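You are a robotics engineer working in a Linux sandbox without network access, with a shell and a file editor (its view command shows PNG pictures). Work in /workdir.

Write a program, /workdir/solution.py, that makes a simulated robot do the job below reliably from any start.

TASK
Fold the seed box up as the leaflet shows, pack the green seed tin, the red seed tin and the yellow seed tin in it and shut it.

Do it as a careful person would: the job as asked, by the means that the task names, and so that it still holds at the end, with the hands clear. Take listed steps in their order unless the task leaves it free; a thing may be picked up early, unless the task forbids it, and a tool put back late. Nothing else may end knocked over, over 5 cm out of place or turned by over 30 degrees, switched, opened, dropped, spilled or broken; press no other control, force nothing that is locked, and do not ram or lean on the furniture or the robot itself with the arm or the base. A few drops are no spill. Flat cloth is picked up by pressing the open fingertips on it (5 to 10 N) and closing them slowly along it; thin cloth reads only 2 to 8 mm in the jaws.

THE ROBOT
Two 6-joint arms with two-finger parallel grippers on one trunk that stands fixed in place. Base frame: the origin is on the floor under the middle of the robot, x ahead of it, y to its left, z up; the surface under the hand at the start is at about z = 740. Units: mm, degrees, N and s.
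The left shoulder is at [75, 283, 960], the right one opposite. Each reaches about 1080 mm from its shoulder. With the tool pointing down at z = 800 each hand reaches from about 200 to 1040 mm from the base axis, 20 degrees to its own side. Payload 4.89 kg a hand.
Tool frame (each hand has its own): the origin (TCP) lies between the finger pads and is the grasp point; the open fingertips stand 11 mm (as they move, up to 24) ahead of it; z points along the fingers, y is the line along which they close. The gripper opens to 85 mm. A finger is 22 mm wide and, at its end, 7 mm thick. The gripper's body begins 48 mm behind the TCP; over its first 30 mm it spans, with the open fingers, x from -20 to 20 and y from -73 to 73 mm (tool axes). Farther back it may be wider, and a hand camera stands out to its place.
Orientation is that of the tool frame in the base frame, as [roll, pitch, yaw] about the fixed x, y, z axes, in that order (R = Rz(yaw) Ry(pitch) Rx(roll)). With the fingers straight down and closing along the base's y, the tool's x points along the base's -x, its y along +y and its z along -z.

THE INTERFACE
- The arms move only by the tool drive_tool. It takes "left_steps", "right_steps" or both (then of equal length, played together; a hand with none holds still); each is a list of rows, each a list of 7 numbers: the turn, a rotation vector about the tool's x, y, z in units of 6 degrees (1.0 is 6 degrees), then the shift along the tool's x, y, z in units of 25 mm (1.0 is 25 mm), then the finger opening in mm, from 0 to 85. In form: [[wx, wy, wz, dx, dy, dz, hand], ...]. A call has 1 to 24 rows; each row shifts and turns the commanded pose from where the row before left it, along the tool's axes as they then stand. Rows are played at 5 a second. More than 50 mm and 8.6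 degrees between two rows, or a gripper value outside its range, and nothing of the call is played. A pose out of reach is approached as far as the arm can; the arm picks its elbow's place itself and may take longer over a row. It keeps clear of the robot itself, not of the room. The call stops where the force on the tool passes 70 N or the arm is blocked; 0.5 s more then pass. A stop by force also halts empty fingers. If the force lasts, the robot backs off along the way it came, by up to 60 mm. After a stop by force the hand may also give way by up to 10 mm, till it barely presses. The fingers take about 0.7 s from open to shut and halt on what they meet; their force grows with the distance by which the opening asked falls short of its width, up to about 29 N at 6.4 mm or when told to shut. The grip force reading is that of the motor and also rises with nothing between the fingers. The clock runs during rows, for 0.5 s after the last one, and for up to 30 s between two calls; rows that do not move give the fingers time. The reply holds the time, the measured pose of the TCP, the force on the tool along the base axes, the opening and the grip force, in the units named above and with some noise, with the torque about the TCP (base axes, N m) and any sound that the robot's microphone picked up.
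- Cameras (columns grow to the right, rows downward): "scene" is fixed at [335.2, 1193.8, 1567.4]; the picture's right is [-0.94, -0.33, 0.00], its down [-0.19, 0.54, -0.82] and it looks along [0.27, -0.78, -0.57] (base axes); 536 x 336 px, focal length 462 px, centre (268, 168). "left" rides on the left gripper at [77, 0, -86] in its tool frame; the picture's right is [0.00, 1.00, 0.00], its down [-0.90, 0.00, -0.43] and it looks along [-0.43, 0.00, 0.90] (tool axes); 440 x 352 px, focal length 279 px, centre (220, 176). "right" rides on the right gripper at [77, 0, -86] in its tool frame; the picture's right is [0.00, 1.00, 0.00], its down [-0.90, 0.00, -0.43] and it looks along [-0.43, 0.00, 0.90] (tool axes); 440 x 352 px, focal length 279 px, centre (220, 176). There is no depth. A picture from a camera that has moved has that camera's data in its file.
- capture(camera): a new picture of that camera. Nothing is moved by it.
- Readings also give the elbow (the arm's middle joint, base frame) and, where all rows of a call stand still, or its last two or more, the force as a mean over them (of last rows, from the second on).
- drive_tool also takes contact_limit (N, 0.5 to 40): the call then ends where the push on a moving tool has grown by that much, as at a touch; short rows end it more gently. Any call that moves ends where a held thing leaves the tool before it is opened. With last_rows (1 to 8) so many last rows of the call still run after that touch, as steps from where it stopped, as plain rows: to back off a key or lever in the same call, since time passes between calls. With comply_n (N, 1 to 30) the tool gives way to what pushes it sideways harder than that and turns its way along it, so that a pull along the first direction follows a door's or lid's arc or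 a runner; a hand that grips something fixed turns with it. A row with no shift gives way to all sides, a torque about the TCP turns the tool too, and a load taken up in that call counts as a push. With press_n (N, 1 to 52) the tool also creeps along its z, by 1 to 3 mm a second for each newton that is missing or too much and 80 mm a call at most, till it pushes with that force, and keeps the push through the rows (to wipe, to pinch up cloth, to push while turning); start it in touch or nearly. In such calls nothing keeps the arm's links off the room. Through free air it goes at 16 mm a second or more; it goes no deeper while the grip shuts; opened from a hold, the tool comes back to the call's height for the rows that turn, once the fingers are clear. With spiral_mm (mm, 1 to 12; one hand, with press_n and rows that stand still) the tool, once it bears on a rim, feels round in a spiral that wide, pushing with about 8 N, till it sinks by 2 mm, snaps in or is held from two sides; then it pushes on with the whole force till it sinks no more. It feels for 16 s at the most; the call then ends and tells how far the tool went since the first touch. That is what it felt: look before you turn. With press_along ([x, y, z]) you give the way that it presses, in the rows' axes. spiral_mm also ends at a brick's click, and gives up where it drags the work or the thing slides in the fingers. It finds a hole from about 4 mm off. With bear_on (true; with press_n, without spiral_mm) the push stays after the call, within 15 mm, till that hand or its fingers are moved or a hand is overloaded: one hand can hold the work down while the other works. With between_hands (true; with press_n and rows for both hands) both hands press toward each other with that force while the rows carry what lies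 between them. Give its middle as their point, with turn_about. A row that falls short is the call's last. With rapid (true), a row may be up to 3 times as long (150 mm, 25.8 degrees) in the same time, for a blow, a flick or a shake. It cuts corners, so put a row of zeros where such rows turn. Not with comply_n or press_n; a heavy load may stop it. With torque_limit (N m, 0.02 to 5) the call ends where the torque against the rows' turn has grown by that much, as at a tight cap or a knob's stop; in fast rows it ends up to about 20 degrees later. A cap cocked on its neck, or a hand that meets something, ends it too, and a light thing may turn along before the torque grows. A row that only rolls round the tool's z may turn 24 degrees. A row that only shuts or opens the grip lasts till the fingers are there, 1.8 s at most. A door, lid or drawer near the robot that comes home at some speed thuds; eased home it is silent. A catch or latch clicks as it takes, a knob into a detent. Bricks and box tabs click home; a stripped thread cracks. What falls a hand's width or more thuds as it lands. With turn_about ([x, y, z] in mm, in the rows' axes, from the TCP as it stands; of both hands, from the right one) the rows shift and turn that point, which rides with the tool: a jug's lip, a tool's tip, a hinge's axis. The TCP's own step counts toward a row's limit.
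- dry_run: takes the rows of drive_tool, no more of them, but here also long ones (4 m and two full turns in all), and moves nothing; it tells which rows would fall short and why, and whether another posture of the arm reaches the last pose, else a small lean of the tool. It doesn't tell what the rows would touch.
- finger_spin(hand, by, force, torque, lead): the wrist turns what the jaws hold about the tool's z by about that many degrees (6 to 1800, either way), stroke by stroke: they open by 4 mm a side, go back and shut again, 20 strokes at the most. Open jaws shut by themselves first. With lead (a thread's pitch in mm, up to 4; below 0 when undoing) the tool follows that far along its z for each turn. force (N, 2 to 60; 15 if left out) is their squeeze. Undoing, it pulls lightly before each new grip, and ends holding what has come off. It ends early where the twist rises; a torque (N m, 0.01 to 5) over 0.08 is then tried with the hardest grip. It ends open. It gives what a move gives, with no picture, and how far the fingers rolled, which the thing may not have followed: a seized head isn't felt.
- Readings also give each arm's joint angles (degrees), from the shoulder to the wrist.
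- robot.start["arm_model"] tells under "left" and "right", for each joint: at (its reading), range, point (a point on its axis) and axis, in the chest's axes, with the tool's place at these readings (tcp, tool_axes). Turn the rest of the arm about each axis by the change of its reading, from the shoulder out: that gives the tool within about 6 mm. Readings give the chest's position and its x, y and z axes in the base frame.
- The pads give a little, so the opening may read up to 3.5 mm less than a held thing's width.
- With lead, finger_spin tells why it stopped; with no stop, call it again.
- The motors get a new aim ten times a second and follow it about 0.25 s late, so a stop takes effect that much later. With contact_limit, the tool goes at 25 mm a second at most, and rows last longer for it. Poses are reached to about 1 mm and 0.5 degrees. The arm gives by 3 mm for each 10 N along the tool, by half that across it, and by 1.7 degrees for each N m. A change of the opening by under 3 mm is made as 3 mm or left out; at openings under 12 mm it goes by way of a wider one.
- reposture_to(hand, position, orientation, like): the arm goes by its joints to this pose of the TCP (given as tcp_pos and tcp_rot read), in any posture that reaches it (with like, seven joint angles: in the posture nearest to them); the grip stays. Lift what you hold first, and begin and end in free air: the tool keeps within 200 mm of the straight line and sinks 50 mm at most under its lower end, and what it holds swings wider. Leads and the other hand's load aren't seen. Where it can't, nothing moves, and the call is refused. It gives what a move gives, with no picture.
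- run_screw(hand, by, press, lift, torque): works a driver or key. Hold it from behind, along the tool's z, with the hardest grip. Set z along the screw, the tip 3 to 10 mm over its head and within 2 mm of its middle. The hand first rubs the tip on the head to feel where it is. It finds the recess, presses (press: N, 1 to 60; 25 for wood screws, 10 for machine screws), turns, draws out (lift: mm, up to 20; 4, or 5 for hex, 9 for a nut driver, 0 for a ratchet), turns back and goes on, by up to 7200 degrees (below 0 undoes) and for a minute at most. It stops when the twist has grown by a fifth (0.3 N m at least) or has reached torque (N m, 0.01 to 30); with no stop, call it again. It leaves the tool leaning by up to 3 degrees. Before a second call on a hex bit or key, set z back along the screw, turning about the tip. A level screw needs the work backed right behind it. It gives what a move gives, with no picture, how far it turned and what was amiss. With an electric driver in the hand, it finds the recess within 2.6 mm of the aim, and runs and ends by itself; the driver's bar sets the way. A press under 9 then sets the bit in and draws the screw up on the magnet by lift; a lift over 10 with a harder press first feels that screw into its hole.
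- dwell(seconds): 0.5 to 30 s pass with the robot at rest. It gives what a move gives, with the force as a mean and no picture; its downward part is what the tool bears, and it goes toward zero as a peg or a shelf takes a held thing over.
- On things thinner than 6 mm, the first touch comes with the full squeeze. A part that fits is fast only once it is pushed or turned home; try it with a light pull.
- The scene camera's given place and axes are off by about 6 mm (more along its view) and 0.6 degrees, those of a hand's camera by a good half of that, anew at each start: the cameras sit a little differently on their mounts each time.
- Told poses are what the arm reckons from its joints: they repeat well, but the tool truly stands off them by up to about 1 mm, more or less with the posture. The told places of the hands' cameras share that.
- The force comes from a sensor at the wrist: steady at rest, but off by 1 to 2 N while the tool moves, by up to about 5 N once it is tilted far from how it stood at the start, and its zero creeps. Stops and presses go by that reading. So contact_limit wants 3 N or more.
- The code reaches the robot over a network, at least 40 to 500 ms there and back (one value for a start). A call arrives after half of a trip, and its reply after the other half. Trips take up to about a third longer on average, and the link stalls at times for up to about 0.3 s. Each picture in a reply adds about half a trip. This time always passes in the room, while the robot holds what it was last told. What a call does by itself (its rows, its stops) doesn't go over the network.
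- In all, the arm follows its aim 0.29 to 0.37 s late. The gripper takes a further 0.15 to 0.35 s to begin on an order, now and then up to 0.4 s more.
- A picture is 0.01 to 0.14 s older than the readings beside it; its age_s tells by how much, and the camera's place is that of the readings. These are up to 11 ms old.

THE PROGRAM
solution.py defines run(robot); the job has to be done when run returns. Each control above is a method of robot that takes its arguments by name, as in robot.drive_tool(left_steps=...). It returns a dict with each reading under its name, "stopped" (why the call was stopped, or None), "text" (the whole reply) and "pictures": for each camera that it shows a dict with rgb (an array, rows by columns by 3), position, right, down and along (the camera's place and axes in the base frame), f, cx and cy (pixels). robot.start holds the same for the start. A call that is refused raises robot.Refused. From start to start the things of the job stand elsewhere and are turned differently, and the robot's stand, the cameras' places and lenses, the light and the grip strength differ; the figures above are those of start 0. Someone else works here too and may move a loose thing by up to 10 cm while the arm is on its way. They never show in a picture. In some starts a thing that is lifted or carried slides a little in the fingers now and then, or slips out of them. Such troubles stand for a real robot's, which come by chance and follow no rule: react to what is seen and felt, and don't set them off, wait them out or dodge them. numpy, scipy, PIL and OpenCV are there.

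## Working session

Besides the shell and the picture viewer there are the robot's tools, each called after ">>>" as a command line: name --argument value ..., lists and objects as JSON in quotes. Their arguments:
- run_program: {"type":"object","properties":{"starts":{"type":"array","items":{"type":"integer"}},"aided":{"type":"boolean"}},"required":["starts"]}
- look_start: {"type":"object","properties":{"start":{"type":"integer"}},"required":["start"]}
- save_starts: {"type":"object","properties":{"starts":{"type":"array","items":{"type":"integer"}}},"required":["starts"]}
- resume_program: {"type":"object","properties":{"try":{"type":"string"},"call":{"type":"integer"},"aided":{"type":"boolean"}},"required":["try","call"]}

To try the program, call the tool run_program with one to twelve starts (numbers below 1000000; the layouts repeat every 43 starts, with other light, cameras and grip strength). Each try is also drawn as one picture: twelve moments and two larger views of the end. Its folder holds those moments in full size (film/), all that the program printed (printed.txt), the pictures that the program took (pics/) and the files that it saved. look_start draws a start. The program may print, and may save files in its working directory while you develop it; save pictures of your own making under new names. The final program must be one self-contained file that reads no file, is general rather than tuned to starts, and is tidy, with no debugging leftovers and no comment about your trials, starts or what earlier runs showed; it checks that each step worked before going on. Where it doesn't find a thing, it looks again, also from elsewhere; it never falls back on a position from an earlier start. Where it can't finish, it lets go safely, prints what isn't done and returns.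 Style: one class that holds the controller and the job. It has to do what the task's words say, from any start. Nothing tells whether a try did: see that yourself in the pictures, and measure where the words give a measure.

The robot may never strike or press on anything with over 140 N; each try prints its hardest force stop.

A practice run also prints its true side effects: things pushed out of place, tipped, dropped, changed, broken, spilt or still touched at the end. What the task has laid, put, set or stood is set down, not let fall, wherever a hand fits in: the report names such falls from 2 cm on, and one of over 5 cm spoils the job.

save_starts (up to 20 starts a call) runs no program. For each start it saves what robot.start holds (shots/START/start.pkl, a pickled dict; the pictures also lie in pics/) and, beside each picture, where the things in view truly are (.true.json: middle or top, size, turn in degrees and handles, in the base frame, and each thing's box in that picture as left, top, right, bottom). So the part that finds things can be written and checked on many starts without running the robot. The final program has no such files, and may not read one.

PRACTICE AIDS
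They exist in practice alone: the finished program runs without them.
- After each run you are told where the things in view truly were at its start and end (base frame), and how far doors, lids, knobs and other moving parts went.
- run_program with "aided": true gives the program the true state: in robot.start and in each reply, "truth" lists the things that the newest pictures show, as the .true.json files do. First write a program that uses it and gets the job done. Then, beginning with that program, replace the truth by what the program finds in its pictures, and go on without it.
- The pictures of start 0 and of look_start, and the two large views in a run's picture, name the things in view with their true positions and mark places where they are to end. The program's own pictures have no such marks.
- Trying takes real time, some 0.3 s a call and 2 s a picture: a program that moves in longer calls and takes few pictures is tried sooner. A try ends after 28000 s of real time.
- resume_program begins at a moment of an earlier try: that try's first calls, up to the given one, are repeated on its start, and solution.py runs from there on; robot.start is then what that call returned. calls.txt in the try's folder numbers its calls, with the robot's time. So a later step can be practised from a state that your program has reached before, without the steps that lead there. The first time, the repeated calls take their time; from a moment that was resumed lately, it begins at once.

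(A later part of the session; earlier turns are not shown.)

```bash
cd /workdir; cat src/a_head.py src/b_ctrl.py
```

```text
"""Folds the seed box, packs the three seed tins into it and shuts it.

Box frame: origin under the middle of the box's floor, u away from the robot, v toward the lid,
z up from the bench. Units are mm, degrees, N and s.
"""
import re
from contextlib import suppress
from types import SimpleNamespace

import cv2
import numpy as np
from scipy.optimize import least_squares
from scipy.spatial.transform import Rotation


def vec(*values):
    return np.array(values, float)


def unit(v):
    return np.asarray(v, float) / np.linalg.norm(v)


def sin(angle):
    return np.sin(np.radians(angle))


def cos(angle):
    return np.cos(np.radians(angle))


def wrap(angle, period=360):
    return (angle + period / 2) % period - period / 2


def about(axis, angle):
    return Rotation.from_rotvec(np.radians(angle) * np.asarray(axis, float)).as_matrix()


def heading(angle):
    """Direction in the box's v-z plane, counted from v toward z."""
    return vec(0, cos(angle), sin(angle))


U, V, Z = np.eye(3)


def down(lean=0, yaw=0, tilt=0):
    """Tool pointing down, turned by yaw, its wrist leant toward -v by lean and toward -u by tilt."""
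    return about(U, lean) @ about(V, -tilt) @ about(Z, yaw) @ np.diag([-1.0, 1.0, -1.0])


def other(hand):
    return "left" if hand == "right" else "right"


def mirrored(half):
    return half + [(-u, v) for u, v in reversed(half)]


def blank_panels():
    """Name: (parent, a point of its crease, direction away from the crease, outline when flat)."""
    panels = {
        "floor": (None, (0, 0), (0, 0), mirrored([(96.5, -91.6), (96.5, 91.4)])),
        "front wall": ("floor", (0, -91.6), (0, -1), mirrored([(97, -91.6), (97, -142.5)])),
        "wall top": ("front wall", (0, -142.5), (0, -1), mirrored([(95, -142.5), (95, -149.5)])),
        "inner wall": ("wall top", (0, -149.5), (0, -1), mirrored(
            [(95, -149.5), (92.3, -200.2), (72, -200.2), (70, -203.2), (37, -203.2), (35, -200.2)])),
        "back wall": ("floor", (0, 91.4), (0, 1), mirrored([(97, 91.4), (97, 142.4)])),
        "lid": ("back wall", (0, 142.4), (0, 1), mirrored([(93.5, 142.4), (93.5, 315.6)])),
        "flap": ("lid", (0, 315.6), (0, 1), mirrored([(88.5, 315.6), (76.3, 359.6)])),
    }
    side = [(96.5, -88.3), (149, -88.3), (149, 88.3), (96.5, 88.3)]
    ear = [(99.5, 88.3), (147.2, 88.3), (147.2, 127.6), (136.5, 149.3), (99.5, 149.5)]
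    wing = [(92, 146), (108.9, 154.8), (122.1, 170.5), (136, 195.2), (136, 293.6), (92, 311)]
    for flank, su in FLANKS.items():
        panels[f"{flank} side"] = ("floor", (su * 96.5, 0), (su, 0), [(su * u, v) for u, v in side])
        panels[f"{flank} wing"] = ("lid", (su * 92, 230), (su, 0), [(su * u, v) for u, v in wing])
        for end, sv in (("front", -1), ("back", 1)):
            panels[f"{flank} {end} ear"] = (
                f"{flank} side", (su * 122, sv * 88.3), (0, sv), [(su * u, sv * v) for u, v in ear])
    return panels


HANDS = ("left", "right")
FLANKS = {"near": -1, "far": 1}
PANELS = blank_panels()
CARD = 3.0
CARD_WARMTH = 0.26
EDGE_BLEED = 0.5
TIN = vec(84, 54, 19)
COLOURS = ("green", "red", "yellow")
SLOTS = {"green": (0, 48, 0), "red": (38, -27, 90), "yellow": (-38, -27, 90)}
LOCKED = {"front wall": 90, "wall top": 82, "inner wall": 98, "near side": 89.5, "far side": 89.5,
          "near front ear": 90, "far front ear": 90}
FRONT_CREASE = vec(0, -91.6, CARD / 2)
BACK_CREASE = vec(0, 91.4, CARD / 2)
SETBACK = 110
# Ways to hold the box down: the hand, its spot (u, v), lean and force, and the v that the other hand looks from.
HOLDS = {"sides": ("right", (0, -25), 30, 42, 110), "front": ("left", (0, 40), -25, 35, -130),
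         "lid": ("right", (0, 185), 30, 42, 320), "back": ("right", (30, 30), 33, 30, 260)}


class SeedBoxJob:
    """Controller for both arms, the vision that finds box and tins, and the job's steps."""

    class Failed(Exception):
        """A step could not be completed."""

    class Blocked(Failed):
        """A move was stopped by force or fell short."""

    def __init__(self, robot):
        self.robot = robot
        self.now = robot.start
        chest = np.array(robot.start["chest position"], float)
        self.shoulders = {h: chest + robot.start["arm_model"][h]["point"][0] for h in HANDS}
        self.height_errors = dict.fromkeys(HANDS, 0.0)
        self.aims = {h: (*self.measured(h), 85.0) for h in HANDS}
        self.pressing = {}
        self.hold = None
        self.mounts = {h: np.zeros(6) for h in HANDS}
        self.bench_colour = {}
        self.bench = 740.0
        self.bench_front = self.bench_end = None
        self.box = self.station = None
        self.folds = dict.fromkeys(PANELS, 0.0)
        self.tins = {}
        self.fallen = set()
        self.unsettled = set()
        self.packed = set()
        self.clicks = 0

    # ---------------------------------------------------------------- readings and arm geometry

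    def call(self, control, **arguments):
        reply = getattr(self.robot, control)(**arguments)
        self.now = {**self.now, **reply}
        self.clicks += reply["text"].partition("heard:")[2].count("click")
        return reply

    def measured(self, hand):
        turn = Rotation.from_euler("xyz", self.now[f"{hand}_tcp_rot"], degrees=True).as_matrix()
        return self.now[f"{hand}_tcp_pos"] - self.height_errors[hand] * Z, turn

    def opening(self, hand):
        return self.now[f"{hand}_grip_width"]

    @staticmethod
    def finger_spread(opening):
        return 37 - (85.4 - opening) / 2

    def tip_length(self, opening):
        """How far the fingertips stand ahead of the TCP; their links swing them forward as they shut."""
        return np.sqrt(57.5 ** 2 - self.finger_spread(opening) ** 2) - 32.6

    def arm_joints(self, hand, tcp, turn):
        """The arm's joints from the wrist inward, and how much further it could stretch."""
        side = 1 if hand == "left" else -1
        shoulder = self.shoulders[hand]
        wrist = tcp - 242 * turn[:, 2]
        dx, dy = (wrist - shoulder)[:2]
        azimuth = np.arctan2(dy, dx) + side * np.arcsin(min(1, 134 / np.hypot(dx, dy)))
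        ahead, across = vec(np.cos(azimuth), np.sin(azimuth), 0), vec(-np.sin(azimuth), np.cos(azimuth), 0)
        knuckle = wrist - 100 * unit(np.cross(turn[:, 2], across))
        out, up = (knuckle - shoulder) @ ahead, knuckle[2] - shoulder[2]
        stretch = np.hypot(out, up)
        pitch = np.arctan2(up, out) + np.arccos(min(1, (425 ** 2 + stretch ** 2 - 392 ** 2) / (850 * stretch)))
        elbow = shoulder + 425 * (np.cos(pitch) * ahead + np.sin(pitch) * Z)
        return [wrist, knuckle, knuckle + side * 127 * across, elbow], 817 - stretch

    def spare_reach(self, hand, pose):
        return self.arm_joints(hand, *pose[:2])[1]

    def robot_balls(self, hand, with_arm):
        """Balls (x, y, z, radius) that cover a gripper and, if asked, its arm."""
        def rod(start, end, radius):
            count = int(np.linalg.norm(end - start) / (0.7 * radius)) + 2
            return [np.append(point, radius) for point in np.linspace(start, end, count)]

        opening = self.opening(hand)
        tip, spread, swing = self.tip_length(opening), self.finger_spread(opening), 46 * (85 - opening) / 85
        balls = []
        for s in (1, -1):
            inner, outer = vec(0, s * (13.2 + spread), tip - 44.5), vec(0, s * (31.2 + spread), tip - 51)
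            crank = vec(0, s * (30.6 + 31.7 * cos(swing - 7)), -83 + 31.7 * sin(swing - 7))
            for x in (-7 * U, 7 * U):
                pad = x + vec(0, s * (opening / 2 + 4), tip)
                balls += rod(pad - 4 * Z, pad - 37 * Z, 5) + rod(inner + x, outer + x, 8)
                balls += rod(outer + x, crank + x, 8) + rod(inner + 2 * x, vec(0, s * 13.2, -77) + 2 * x, 7)
            balls += rod(vec(0, s * (opening / 2 + 7), tip - 11), inner, 7)
        if with_arm:
            balls += rod(-95 * Z, -200 * Z, 42) + [vec(-38, 0, -96, 26), vec(83, 0, -98, 25), vec(55, 0, -115, 15)]
        tcp, turn = self.measured(hand)
        balls = [np.append(turn @ ball[:3] + tcp, ball[3]) for ball in balls]
        if with_arm:
            joints = [tcp - 200 * turn[:, 2]] + self.arm_joints(hand, tcp, turn)[0]
            for start, end in zip(joints, joints[1:]):
                balls += rod(start, end, 52)
        return np.array(balls)

    # ---------------------------------------------------------------- moving

    def world(self, point):
        return vec(*self.box[:2], self.bench) + about(Z, self.box[2]) @ np.asarray(point, float)

    def local(self, point):
        return about(Z, -self.box[2]) @ (point - self.world((0, 0, 0)))

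    def base_pose(self, point, turn, opening=0, touch=(0, 0), span=None):
        """Tool pose that puts the spot touch (tool x, y) of the fingertips, opened to span, on a point."""
        tip = vec(*touch, self.tip_length(opening if span is None else span))
        return point - turn @ tip, turn, opening

    def pose(self, point, turn, opening=0, touch=(0, 0), span=None):
        """Like base_pose, with point and turn given in the box frame."""
        return self.base_pose(self.world(point), about(Z, self.box[2]) @ turn, opening, touch, span)

    def fingertip(self, hand, touch=(0, 0)):
        tcp, turn = self.measured(hand)
        return self.local(tcp + turn @ vec(*touch, self.tip_length(self.opening(hand))))

    def shifted(self, hand, shift, opening=None):
        tcp, turn, aimed = self.aims[hand]
        return tcp + shift, turn, aimed if opening is None else opening

    def anchor(self, hand):
        """Takes the measured pose for the commanded one, as holds in free air and after a stop."""
        self.aims[hand] = (*self.measured(hand), self.aims[hand][2])

    def interpolate(self, paths, step):
        """Splits the hands' paths into equally many poses, each within one row of the one before."""
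        previous, poses = dict(self.aims), {hand: [] for hand in paths}
        for goals in zip(*paths.values()):
            turns = [Rotation.from_matrix(previous[h][1].T @ g[1]).as_rotvec(True) for h, g in zip(paths, goals)]
            count = int(np.ceil(max(1, *(np.linalg.norm(t) / 8 for t in turns), *(
                np.linalg.norm(g[0] - previous[h][0]) / step for h, g in zip(paths, goals))) - 1e-6))
            for hand, goal, turn in zip(paths, goals, turns):
                tcp, start, _ = previous[hand]
                poses[hand] += [(tcp + (goal[0] - tcp) * k / count, start @ about(turn, k / count), goal[2])
                                for k in range(1, count + 1)]
                previous[hand] = goal
        return poses

    def rows(self, hand, poses):
        rows = []
        for tcp, turn, opening in poses:
            from_tcp, from_turn, _ = self.aims[hand]
            rows.append([*(Rotation.from_matrix(from_turn.T @ turn).as_rotvec(True) / 6).tolist(),
                         *(from_turn.T @ (tcp - from_tcp) / 25).tolist(), float(opening)])
            self.aims[hand] = (tcp, turn, opening)
        return rows

    def drive(self, paths, step=40, carrying=False, **options):
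        """Plays the hands' paths together. Tells whether they ran out, not ended by a touch or a slip."""
        poses = self.interpolate(paths, step)
        while any(poses.values()):
            steps = {f"{hand}_steps": self.rows(hand, path[:24]) for hand, path in poses.items()}
            reply = self.call("drive_tool", **steps, **options)
            stop = reply["stopped"] or ""
            if not stop and "as far as the arm can" not in reply["text"]:
                poses = {hand: path[24:] for hand, path in poses.items()}
                continue
            row = re.search(r"stopped in row (\d+)", reply["text"])
            done = int(row.group(1)) if row else 1
            for hand, path in poses.items():
                self.aims[hand] = (*self.measured(hand), path[min(done, len(path)) - 1][2])
            if "left the tool" in stop and not carrying:
                poses = self.interpolate({hand: path[done - 1:] for hand, path in poses.items()}, step)
            elif "left the tool" in stop or (stop and "contact_limit" in options):
                return False
            else:
                if stop:
                    self.pressing.clear()
                    for hand in HANDS:
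                        self.anchor(hand)
                raise self.Blocked(stop or "a pose was out of reach")
        return True

    def go(self, hand, *path, **options):
        return self.drive({hand: path}, **options)

    def travel(self, hand, goal, height=85):
        """Up to a safe height, across and down to a pose in free air."""
        def raised(pose):
            tip = pose[0] + pose[1][:, 2] * self.tip_length(pose[2])
            return pose[0] + Z * max(0, self.bench + height - tip[2]), *pose[1:]

        if hand == "left" and self.folds["back wall"] > 15:
            height = 270
        self.release(hand)
        path = []
        for pose in (raised(self.aims[hand]), raised(goal), goal):
            last = path[-1] if path else self.aims[hand]
            if np.linalg.norm(pose[0] - last[0]) > 1 or abs(pose[1] - last[1]).max() > 0.01 or pose[2] != last[2]:
                path.append(pose)
        if path:
            self.go(hand, *path, goal)
            self.anchor(hand)

    def press(self, hand, path, force, direction, **options):
        """Follows a path while pushing along a direction of the base frame with that force."""
        along = self.aims[hand][1].T @ direction
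        self.go(hand, *path, press_n=force, press_along=along.tolist(), **options)
        load = max(0, -direction @ self.now[f"{hand}_contact_force"])
        give = load * (0.28 + 0.25 * abs(direction[2]))
        creep = (self.measured(hand)[0] - self.aims[hand][0]) @ direction + give
        self.aims[hand] = self.shifted(hand, direction * creep)
        return load

    def downward(self, hand):
        """The way to press so that the arm, which gives outward as it gives upward, pushes straight down."""
        outward = unit((self.aims[hand][0] - self.shoulders[hand]) * (1, 1, 0))
        return -unit(Z + 0.2 * outward)

    def bear_down(self, hand, force, rows=6):
        """Presses down from just above a surface, and keeps pressing until the hand is released."""
        direction = self.downward(hand)
        load = self.press(hand, [self.shifted(hand, 2 * direction)] * rows, force, direction, bear_on=True)
        self.pressing[hand] = direction * (0.6 * force + 8)
        return load > 0.6 * force

    def release(self, hand):
        if hand in self.pressing:
            back = -self.pressing.pop(hand)
            self.go(hand, self.shifted(hand, back), self.shifted(hand, back + 6 * Z), step=8)
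            self.anchor(hand)
```

```bash
cd /workdir; sed -n 1,400p src/d_job.py
```

```text
    def note_tins(self, view):
        """Updates the tins that this picture shows in full, or shows for the first time."""
        for colour in COLOURS:
            tin = self.find_tin(view, colour)
            if tin and (tin.whole or colour not in self.tins):
                self.tins[colour] = tin

    @property
    def locked(self):
        """Whether the inner wall holds the front wall and the sides upright."""
        return all(self.folds[name] == angle for name, angle in LOCKED.items())

    def locate(self, views, turns=range(-32, 33, 4), reach=130, unsure=()):
        """Updates the box's pose and its loose folds from pictures; tells whether they showed it well enough."""
        hinges = {name: 12 if name in unsure else 4 for name, angle in self.folds.items()
                  if (abs(angle) > 8 or name in unsure) and not (self.locked and name in LOCKED)}
        fits = [self.fit_box(views, start, hinges) for start in (self.box, self.search_box(views, turns, reach))]
        scores = [sum(self.agreement(view, fit.box, fit.folds) for view in views) for fit in fits]
        moved = np.linalg.norm((fits[1].box - self.box) * (1, 1, 2)) > 10
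        fit = fits[1] if scores[1] > scores[0] + 300 and (moved or not fits[0].good) else fits[0]
        if fit.good:
            self.box, self.folds = fit.box, fit.folds
        return fit.good

    def lookout(self, v, height=225, u=-40):
        return self.base_pose(self.world((0, 0, 0)) + (u, v, height), down(), 85)

    def look(self, hand, v, options=({},)):
        """Finds the box anew, folded as in the likeliest of the options, if need be from other viewpoints."""
        outward = 1 if hand == "left" else -1
        for further, height, u in ((0, 225, -40), (20, 300, -70), (60, 260, 10)):
            self.travel(hand, self.lookout(v + outward * further, height, u))
            view = self.snap(hand)
            self.note_tins(view)
            option = self.likeliest(view, options)
            self.folds.update(option)
            if self.locate([view], unsure=option):
                return view
        raise self.Failed("the box can't be made out")

    def look_on(self, options=({},)):
        """Looks with the hand that isn't holding the box."""
        holder, *_, v = HOLDS[self.hold]
        return self.look(other(holder), v, options)

    def measure(self, hinge, expected):
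        """Reads a hinge's angle from a picture; of angles that look alike, the one nearest the expected."""
        is_ear = hinge.endswith(" ear")
        angles = sorted(range(-45 * is_ear, 121, 15), key=lambda angle: abs(angle - expected))
        view = self.look_on([{hinge: angle} for angle in [expected] + angles])
        if is_ear and self.folds[hinge] > 15:
            self.folds[hinge] = self.ear_angle(view, hinge)
        return self.folds[hinge]

    # ---------------------------------------------------------------- setting the work out

    def survey(self):
        """Finds the bench, the blank and the tins from above, and picks the place to work at."""
        for x, y, z in ((540, 250, 1100), (620, 330, 1120), (500, 170, 1060)):
            self.drive({hand: [(vec(x, side * y, z), down(), 85)] * 2 for hand, side in zip(HANDS, (1, -1))})
            views = [self.snap(hand) for hand in HANDS]
            if not self.find_bench(views):
                continue
            self.box = vec(self.bench_front + 190, 150, 0)
            self.box = self.search_box(views, range(-100, 260, 4), 300)
            fit = self.fit_box(views, self.search_box(views[:1], range(-4, 5, 2), 20), mounts=HANDS, reaches=(16, 8, 4, 3))
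            if fit.good:
                self.box, self.mounts = fit.box, fit.mounts
            for view in views:
                self.note_tins(view)
            if fit.good and self.find_bench(views) and len(self.tins) == len(COLOURS):
                break
        else:
            raise self.Failed("the bench, the blank or a tin was not found")
        x = self.bench_front + SETBACK
        y = next(y for y in range(260, -200, -5) if self.spare_reach(
            "right", self.base_pose(vec(x, y + 48, self.bench + 70), down())) > 24)
        self.station = vec(x, y, 0)

    def drag_box(self):
        """Drags the box toward the work place under a fingertip, which slips; the right camera watches."""
        watch = vec(self.station[0] - 30, min(self.box[1], self.station[1]) - 230, self.bench + 280)
        self.travel("right", self.base_pose(watch, down(18), 85))
        spot = about(Z, -self.box[2]) @ (40 * V)
        above, touching = (self.base_pose(self.world(spot + z * Z), down()) for z in (62, CARD + 5))
        self.travel("left", above)
        if not self.land("left", touching, 12, leeway=5 + TIN[2] * len(self.packed)):
            return
        leeway = (85, 85) if self.folds["near side"] < 15 else (50, 30)
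        for _ in range(6):
            if not self.locate([self.snap("right")], range(-16, 17, 4)):
                return
            way = (self.station - self.box)[:2]
            if (abs(way) < (3, 6)).all() or (abs(self.fingertip("left") - spot)[:2] > leeway).any():
                return
            way[1] *= way[0] > -40
            stroke = 1.3 * way * min(1, 1.3 * min(leeway) / np.linalg.norm(way))
            stroke[0] = max(stroke[0], self.bench_front + 25 - self.measured("left")[0][0])
            self.press("left", [self.shifted("left", vec(*stroke, 0))] * 2, 12, -Z, step=12)
            self.box = self.box + 0.6 * vec(*stroke, 0)

    def turn_box(self):
        """Pushes one end of the blank away from the robot, so that it swings round its other half."""
        angle = -np.clip(self.box[2], -16, 30)
        spot, pivot = (vec(-132, 255, 0), vec(0, -60, 0)) if angle < 0 else (vec(-92.5, -180, 0), vec(0, 180, 0))
        self.travel("right", self.base_pose(vec(self.station[0], -280, self.bench + 230), down(), 85))
        self.travel("left", self.pose(spot + vec(-14, 0, 12), down(), touch=(-11, 0)))
        if self.go("left", self.pose(spot - 12 * U, down(), touch=(-11, 0)), step=4, contact_limit=6):
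            turns = [about(Z, a) for a in np.linspace(0, angle, 6)]
            self.go("left", *(self.pose(pivot + t @ (spot - pivot), t @ down(), touch=(-11, 0)) for t in turns), step=8)
            self.box = vec(*self.world(pivot - turns[-1] @ pivot)[:2], self.box[2] + angle)
            self.go("left", self.shifted("left", -8 * U))

    def swing_box(self):
        """Pins the blank's floor under one hand while the other pushes it a quarter turn, its lid out over the edge."""
        if self.box[2] > 105:
            hand, spot, outward, goal, turn, touch = "left", vec(103, -180, 0), U, 90, down(), (0, 0)
        else:
            hand, spot, outward, goal, turn, touch = "right", vec(-122, -153, 0), -V, 0, down(tilt=20), (11, 0)
        middle, holder, leaning = self.world((0, 0, 0)), other(hand), down(30 if hand == "left" else -30)

        def beside(angle, gap=0, height=0):
            return self.base_pose(middle + about(Z, angle) @ (spot + gap * outward) + height * Z, turn, touch=touch)

        self.travel(hand, beside(self.box[2], 14, 12))
        self.travel(holder, self.base_pose(middle + 60 * Z, leaning))
        pinned = self.land(holder, self.base_pose(middle + (CARD + 5) * Z, leaning), 8)
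        if pinned and self.go(hand, beside(self.box[2], 14), step=4, contact_limit=6):
            self.go(hand, *(beside(a) for a in np.linspace(self.box[2], goal, 22)), beside(goal, 14))
            self.box[2] = goal
        self.travel(hand, self.shifted(hand, 85 * Z))

    def bring_box(self, slack):
        """Brings the box to the work place, square to the bench as long as its ends lie flat."""
        for _ in range(10):
            off = abs(self.box - self.station) / (6, 12, 2)
            askew = off[2] > slack and self.folds["front wall"] < 15
            if off[:2].max() <= slack and not askew:
                return
            self.clear_tins()
            if askew and self.box[2] > 45 and off[:2].max() < 2:
                self.swing_box()
            elif askew and self.box[2] <= 45 and off[:2].max() < 4:
                self.turn_box()
            else:
                self.drag_box()
            self.look("left", 110)
        raise self.Failed("the box could not be brought within reach of both hands")

    def feel_height(self, hand):
        """Presses on the blank to learn by how much the hand's told height is off."""
        self.travel(hand, self.pose((0, 0, 30), down()))
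        if self.land(hand, self.pose((0, 0, CARD + 5), down()), 12):
            self.height_errors[hand] += np.clip(self.fingertip(hand)[2] - CARD / 2, -2.5, 2.5)

    def calibrate(self):
        """Finds how each camera sits on its mount, from four views of the flat blank."""
        tours = {"left": [((0, 10, 130), down(-15, 70)), ((0, 300, 175), down(yaw=-90)), ((-40, 100, 240), down())],
                 "right": [((-20, 20, 130), down(20, -70)), ((-50, 30, 230), down()), ((0, -110, 175), down(yaw=90))]}
        self.bring_box(2.5)
        views = []
        for hand in reversed(HANDS):
            self.travel(other(hand), self.lookout(340 if hand == "right" else -170))
            views.append(self.snap(other(hand)))
            self.feel_height(hand)
            for point, turn in tours[hand]:
                self.travel(hand, self.pose(point, turn, 85))
                views.append(self.snap(hand))
        alone = [self.fit_box([view], self.search_box([view], [0], 24), reaches=(12, 8, 6)) for view in views]
        fit = self.fit_box(views, self.box, mounts=HANDS, reaches=(16, 8, 4, 3), traces=[t for f in alone for t in f.traces])
        if fit.share < 0.85:
            self.look("left", 110)
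            return False
        self.box, self.mounts = fit.box, fit.mounts
        self.bench_front = self.bench_border(views, (self.bench_front - 30, -300), (60, 1100), 0) or self.bench_front
        self.station[0] = self.bench_front + SETBACK
        return True

    def set_out(self):
        self.repeat("the blank could not be set out and measured", self.calibrate)
        self.bring_box(1)

    # ---------------------------------------------------------------- sliding tins

    @staticmethod
    def gap(one, two):
        """Clear distance between rectangles (middle, turn, half sizes); the first may have many middles."""
        gaps = []
        for angle in (one[1], one[1] + 90, two[1], two[1] + 90):
            extent = sum(r[2][0] * abs(cos(angle - r[1])) + r[2][1] * abs(sin(angle - r[1])) for r in (one, two))
            gaps.append(abs((one[0] - two[0]) @ vec(cos(angle), sin(angle))) - extent)
        return np.max(gaps, axis=0)

    def wall_gap(self, rectangle):
        """Clear distance between a rectangle inside the box and its walls."""
        middles, turn, half = rectangle
        spots = (middles - self.box[:2]) @ about(Z, self.box[2])[:2, :2]
        room = vec(95, 86.5) - abs(about(Z, turn - self.box[2])[:2, :2]) @ half
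        return (room - abs(spots - (0, 3))).min(axis=-1)

    @staticmethod
    def patch(box, v, half):
        return box[:2] + v * vec(-sin(box[2]), cos(box[2])), box[2], half

    def footprint(self, box):
        if self.locked:
            return self.patch(box, 130, (100, 225))
        return self.patch(box, 77, (148, 280))

    def work_area(self):
        """What has to be free of tins: the blank's way to the work place and the fingers' room there."""
        way = [self.footprint(self.box + share * (self.station - self.box)) for share in (0.25, 0.5, 0.75, 1)]
        if self.locked:
            return way
        way += [self.footprint(self.station + angle * Z) for angle in np.arange(self.box[2], 45, -15)]
        return way + [self.patch(self.station, -220, (25, 25)), self.patch(self.station, -45, (185, 95))]

    def in_box(self, tin):
        return self.locked and self.wall_gap((tin.at, 0, vec(0, 0))) > 0

    def box_gap(self, tin, spots, half):
        """Clear distance from the box's walls of a rectangle, turned like the tin and on its side of them."""
        rectangle = (spots, tin.turn, vec(*half))
        return self.wall_gap(rectangle) if self.in_box(tin) else self.gap(rectangle, self.footprint(self.box))

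    def neighbours(self, tin):
        return [(t.at, t.turn, TIN[:2] / 2) for t in self.tins.values() if t.colour != tin.colour]

    def grasp_room(self, tin, spots):
        """By how much the tin, lying at these spots, is within reach and leaves room for the open fingers."""
        fingers, hand = ((12, 41), (12, 44)) if self.in_box(tin) else ((15, 52), (40, 70))
        rooms = [895 - np.linalg.norm(spots - self.shoulders["right"][:2], axis=-1),
                 self.bench_front + 290 - spots[..., 0], self.box_gap(tin, spots, hand)]
        ears = [(self.world((su * 66, 82, 0))[:2], self.box[2], (31, 8)) for su in FLANKS.values()]
        rooms += [self.gap((spots, tin.turn, fingers), thing) for thing in self.neighbours(tin) + ears]
        return np.min(rooms, axis=0)

    def free_spot(self, tin, keep_off, to_grasp):
        """The nearest fit spot that the tin can be slid to in a straight line, with that spot's cost."""
        if self.in_box(tin):
            spots = self.box[:2] + np.mgrid[-60:61:4, -60:61:4].reshape(2, -1).T
        else:
            spots = np.mgrid[self.bench_front + 55:self.bench_front + 450:12, self.bench_end + 55:150:12].reshape(2, -1).T
            spots = spots[(spots[:, 0] < self.bench_front + 270) | (spots <= tin.at + 1).all(axis=1)]
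        way = tin.at + (spots - tin.at) * np.linspace(0, 1, 12)[:, None, None]
        room = self.grasp_room(tin, spots)
        cost = np.linalg.norm(spots - tin.at, axis=1) + 3 * (18 - room).clip(0, 18) + 1000 * to_grasp * (room < 0)
        passed = [self.gap((way, tin.turn, TIN[:2] / 2), thing) for thing in self.neighbours(tin)]
        for gaps in passed + [self.box_gap(tin, way, TIN[:2] / 2)]:
            cost += 30 * (np.minimum(gaps[0], 10) - gaps.min(axis=0)).clip(0) + 6 * (30 - gaps[-1]).clip(0)
        for thing in keep_off:
            cost += 60 * (22 - self.gap((spots, tin.turn, TIN[:2] / 2), thing)).clip(0)
        return spots[cost.argmin()], cost.min()

    def reach_over(self, spot, height):
        """The shut right hand over a spot, tilted to reach far and to stay clear of what stands behind."""
        dx, dy = spot - self.shoulders["right"][:2]
        far = max((np.hypot(dx, dy) - 800) / 4.5, (spot[0] - self.bench_front - 200) / 5)
        turn = about(Z, min(25, np.degrees(np.arctan2(dy, dx)))) @ down(tilt=np.clip(far, 0, 45))
        return self.base_pose(vec(*spot, self.bench + TIN[2]) - turn[:, 2] * height, turn)

    def search_tin(self, colour):
        """Looks over the bench for a tin that is not where it was."""
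        for x, y in ((70, self.box[1] - 90), (60, -180), (130, -60), (30, -300), (160, -260)):
            self.travel("right", self.base_pose(vec(self.bench_front + x, y, self.bench + 290), down(tilt=10), 85))
            tin = self.find_tin(self.snap("right"), colour)
            if tin:
                return tin
        raise self.Failed(f"the {colour} tin was not found")

    def look_at_tin(self, colour, viewpoint):
        """Looks at a tin from close by. Returns it if it lies about where it was thought to."""
        known = self.tins[colour]
        self.travel("right", (*viewpoint[:2], 85))
        view = self.snap("right")
        self.note_tins(view)
        tin = self.tins[colour] = self.find_tin(view, colour) or self.search_tin(colour)
        return tin if np.linalg.norm(tin.at - known.at) < (40 if tin.whole else 12) else None

    def sweep_walls(self, spot):
        """Sweeps the fingertips over the walls next to a spot, which pushes off a tin that leans on one there."""
        spot = self.local(vec(*spot, self.bench + 57))
        for outward, distance, turn in ((U, 96.5, down(tilt=25)), (-U, 96.5, down(tilt=25)), (-V, 88, down(yaw=90))):
            beyond = spot @ outward - distance
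            if abs(beyond) < 55 and abs(spot @ np.cross(outward, Z)) < 110:
                wall, way = spot - beyond * outward, np.sign(beyond) * outward
                self.travel("right", self.pose(wall - 45 * way, turn, 30, (11, 0)), height=100)
                self.go("right", self.pose(wall + 25 * way, turn, 30, (11, 0)), step=8, contact_limit=8)

    def slide_tin(self, colour, keep_off=(), to_grasp=False):
        """Slides a tin under a fingertip to a better spot. One that stands or leans is drawn over crosswise."""
        at, unsettled = self.tins[colour].at, colour in self.unsettled
        overhead = self.base_pose(vec(at[0], at[1] - 22, self.bench + 200), down(25, -90))
        from_above = unsettled and self.spare_reach("right", overhead) > 10
        tin = self.look_at_tin(colour, overhead if from_above else self.reach_over(at, 90))
        if tin is None:
            return
        tcp, turn, _ = touching = self.reach_over(tin.at, 5)
        self.travel("right", (tcp + (25 if tin.whole and not unsettled else 85) * Z, turn, 0))
        landed = self.land("right", touching, 8, leeway=80)
        if landed and self.fingertip("right", (11, 0))[2] < TIN[2] + 2 * CARD:
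            spot = self.free_spot(tin, keep_off, to_grasp)[0]
            self.press("right", [self.shifted("right", vec(*(spot - tin.at), 0))] * 3, 8, -Z, step=12)
            self.unsettled.discard(colour)
            tin.at = spot
            self.look_at_tin(colour, self.reach_over(spot, 90))
            return
        self.unsettled.add(colour)
        if landed:
            across = vec(-sin(tin.turn), cos(tin.turn), 0)
            away = np.sign(across[:2] @ (tin.at - self.box[:2])) * (-1 if self.in_box(tin) else 1)
            self.press("right", [self.shifted("right", 40 * away * across)] * 3, 8, -Z, step=12)
        if self.locked:
            self.sweep_walls(tin.at)
            self.look("right", -50)

    def clear_tins(self):
        """Slides away the tins that lie in the work area, the one with the easiest way first."""
        for _ in range(9):
            area = self.work_area()
            in_way = [t for t in self.tins.values() if not self.in_box(t)
                      and min(self.gap((t.at, t.turn, TIN[:2] / 2), a) for a in area) < 5]
            if not in_way:
                return
            self.slide_tin(min(in_way, key=lambda t: self.free_spot(t, area, False)[1]).colour, area)
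        raise self.Failed("a tin stays in the way")

    # ---------------------------------------------------------------- holding the box

    def land(self, hand, above, force, leeway=5):
        """Lowers a hand gently to a pose just above a surface and bears down. Tells whether it was there."""
        if not self.go(hand, above, step=8, contact_limit=6):
            if self.measured(hand)[0][2] > above[0][2] + leeway:
                return False
        return self.bear_down(hand, force) and self.measured(hand)[0][2] > above[0][2] - 14

    def pin(self, hold):
        """Pins the box down with one hand, unless it is held so already; the other sees where it then lies."""
        hand, spot, lean, force, look_from = HOLDS[hold]
        if self.hold == hold and hand in self.pressing:
            return
        self.hold = hold
        for _ in range(4):
            self.bring_box(3)
            self.travel(other(hand), self.lookout(look_from))
            self.travel(hand, self.pose((*spot, 60), down(lean)))
            before = self.box
            landed = self.land(hand, self.pose((*spot, CARD + 5), down(lean)), force)
            self.look_on()
            if landed and np.linalg.norm(self.box[:2] - before[:2]) < 12:
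                return
            self.travel(hand, self.pose((*spot, 90), down(lean)))
        raise self.Failed("the box could not be held down")

    def repeat(self, what, action, *arguments, tries=4):
        """Runs an action, which tells whether it worked, until it does."""
        for _ in range(tries):
            try:
                if action(*arguments):
                    return
            except self.Blocked:
                self.let_go()
        raise self.Failed(what)

    # ---------------------------------------------------------------- folding

    def catch_edge(self, hand, edge, outward, turn, touch, force):
        """Sets a fingertip down beside a flat panel and pushes on its edge. Tells whether it met it."""
        self.travel(hand, self.pose(edge + 10 * outward + 10 * Z, turn, touch=touch))
        self.go(hand, self.pose(edge + 8 * outward - Z, turn, touch=touch), step=6)
        inward = about(Z, self.box[2]) @ -outward
        for push in (6, force):
            load = self.press(hand, [self.aims[hand]] * 6, push, inward)
        if load > 0.5 * force and abs((self.fingertip(hand, touch) - edge) @ outward) < 12:
            return True
        self.go(hand, self.shifted(hand, -15 * inward), self.shifted(hand, 20 * Z - 15 * inward))
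        return False

    def swing(self, hand, name, along, length, radius, peak, turn):
        """Lifts a panel by the friction on its edge and swings it about its crease to the peak angle.

        Returns the poses on that arc by angle, or None if the edge was missed."""
        _, crease, outward, _ = PANELS[name]
        outward = vec(*outward, 0)
        pivot = vec(*crease, 0) * abs(outward) + along * abs(np.cross(outward, Z))
        touch = (-11 * np.sign(turn[:, 0] @ outward), -5 * np.sign(np.round(turn[2, 1], 1)))

        def arc(angle, beyond=0):
            face = outward * (radius * cos(angle) + 1.5 * sin(angle)) + Z * (radius * sin(angle) - 1.5 * cos(angle))
            return self.pose(pivot + 1.5 * Z + face + beyond * outward, turn, touch=touch)

        if self.folds[name] < 15:
            if not self.catch_edge(hand, pivot + length * outward, outward, turn, touch, 20):
                return None
            pivot += outward * ((self.fingertip(hand, touch) - pivot) @ outward - length)
            out = about(Z, self.box[2]) @ outward
            rise = [self.shifted(hand, length * (out * (cos(a) - 1) + Z * sin(a))) for a in np.linspace(3, 39, 13)]
            self.press(hand, rise, 20, -out * cos(12) - Z * sin(12))
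        else:
```

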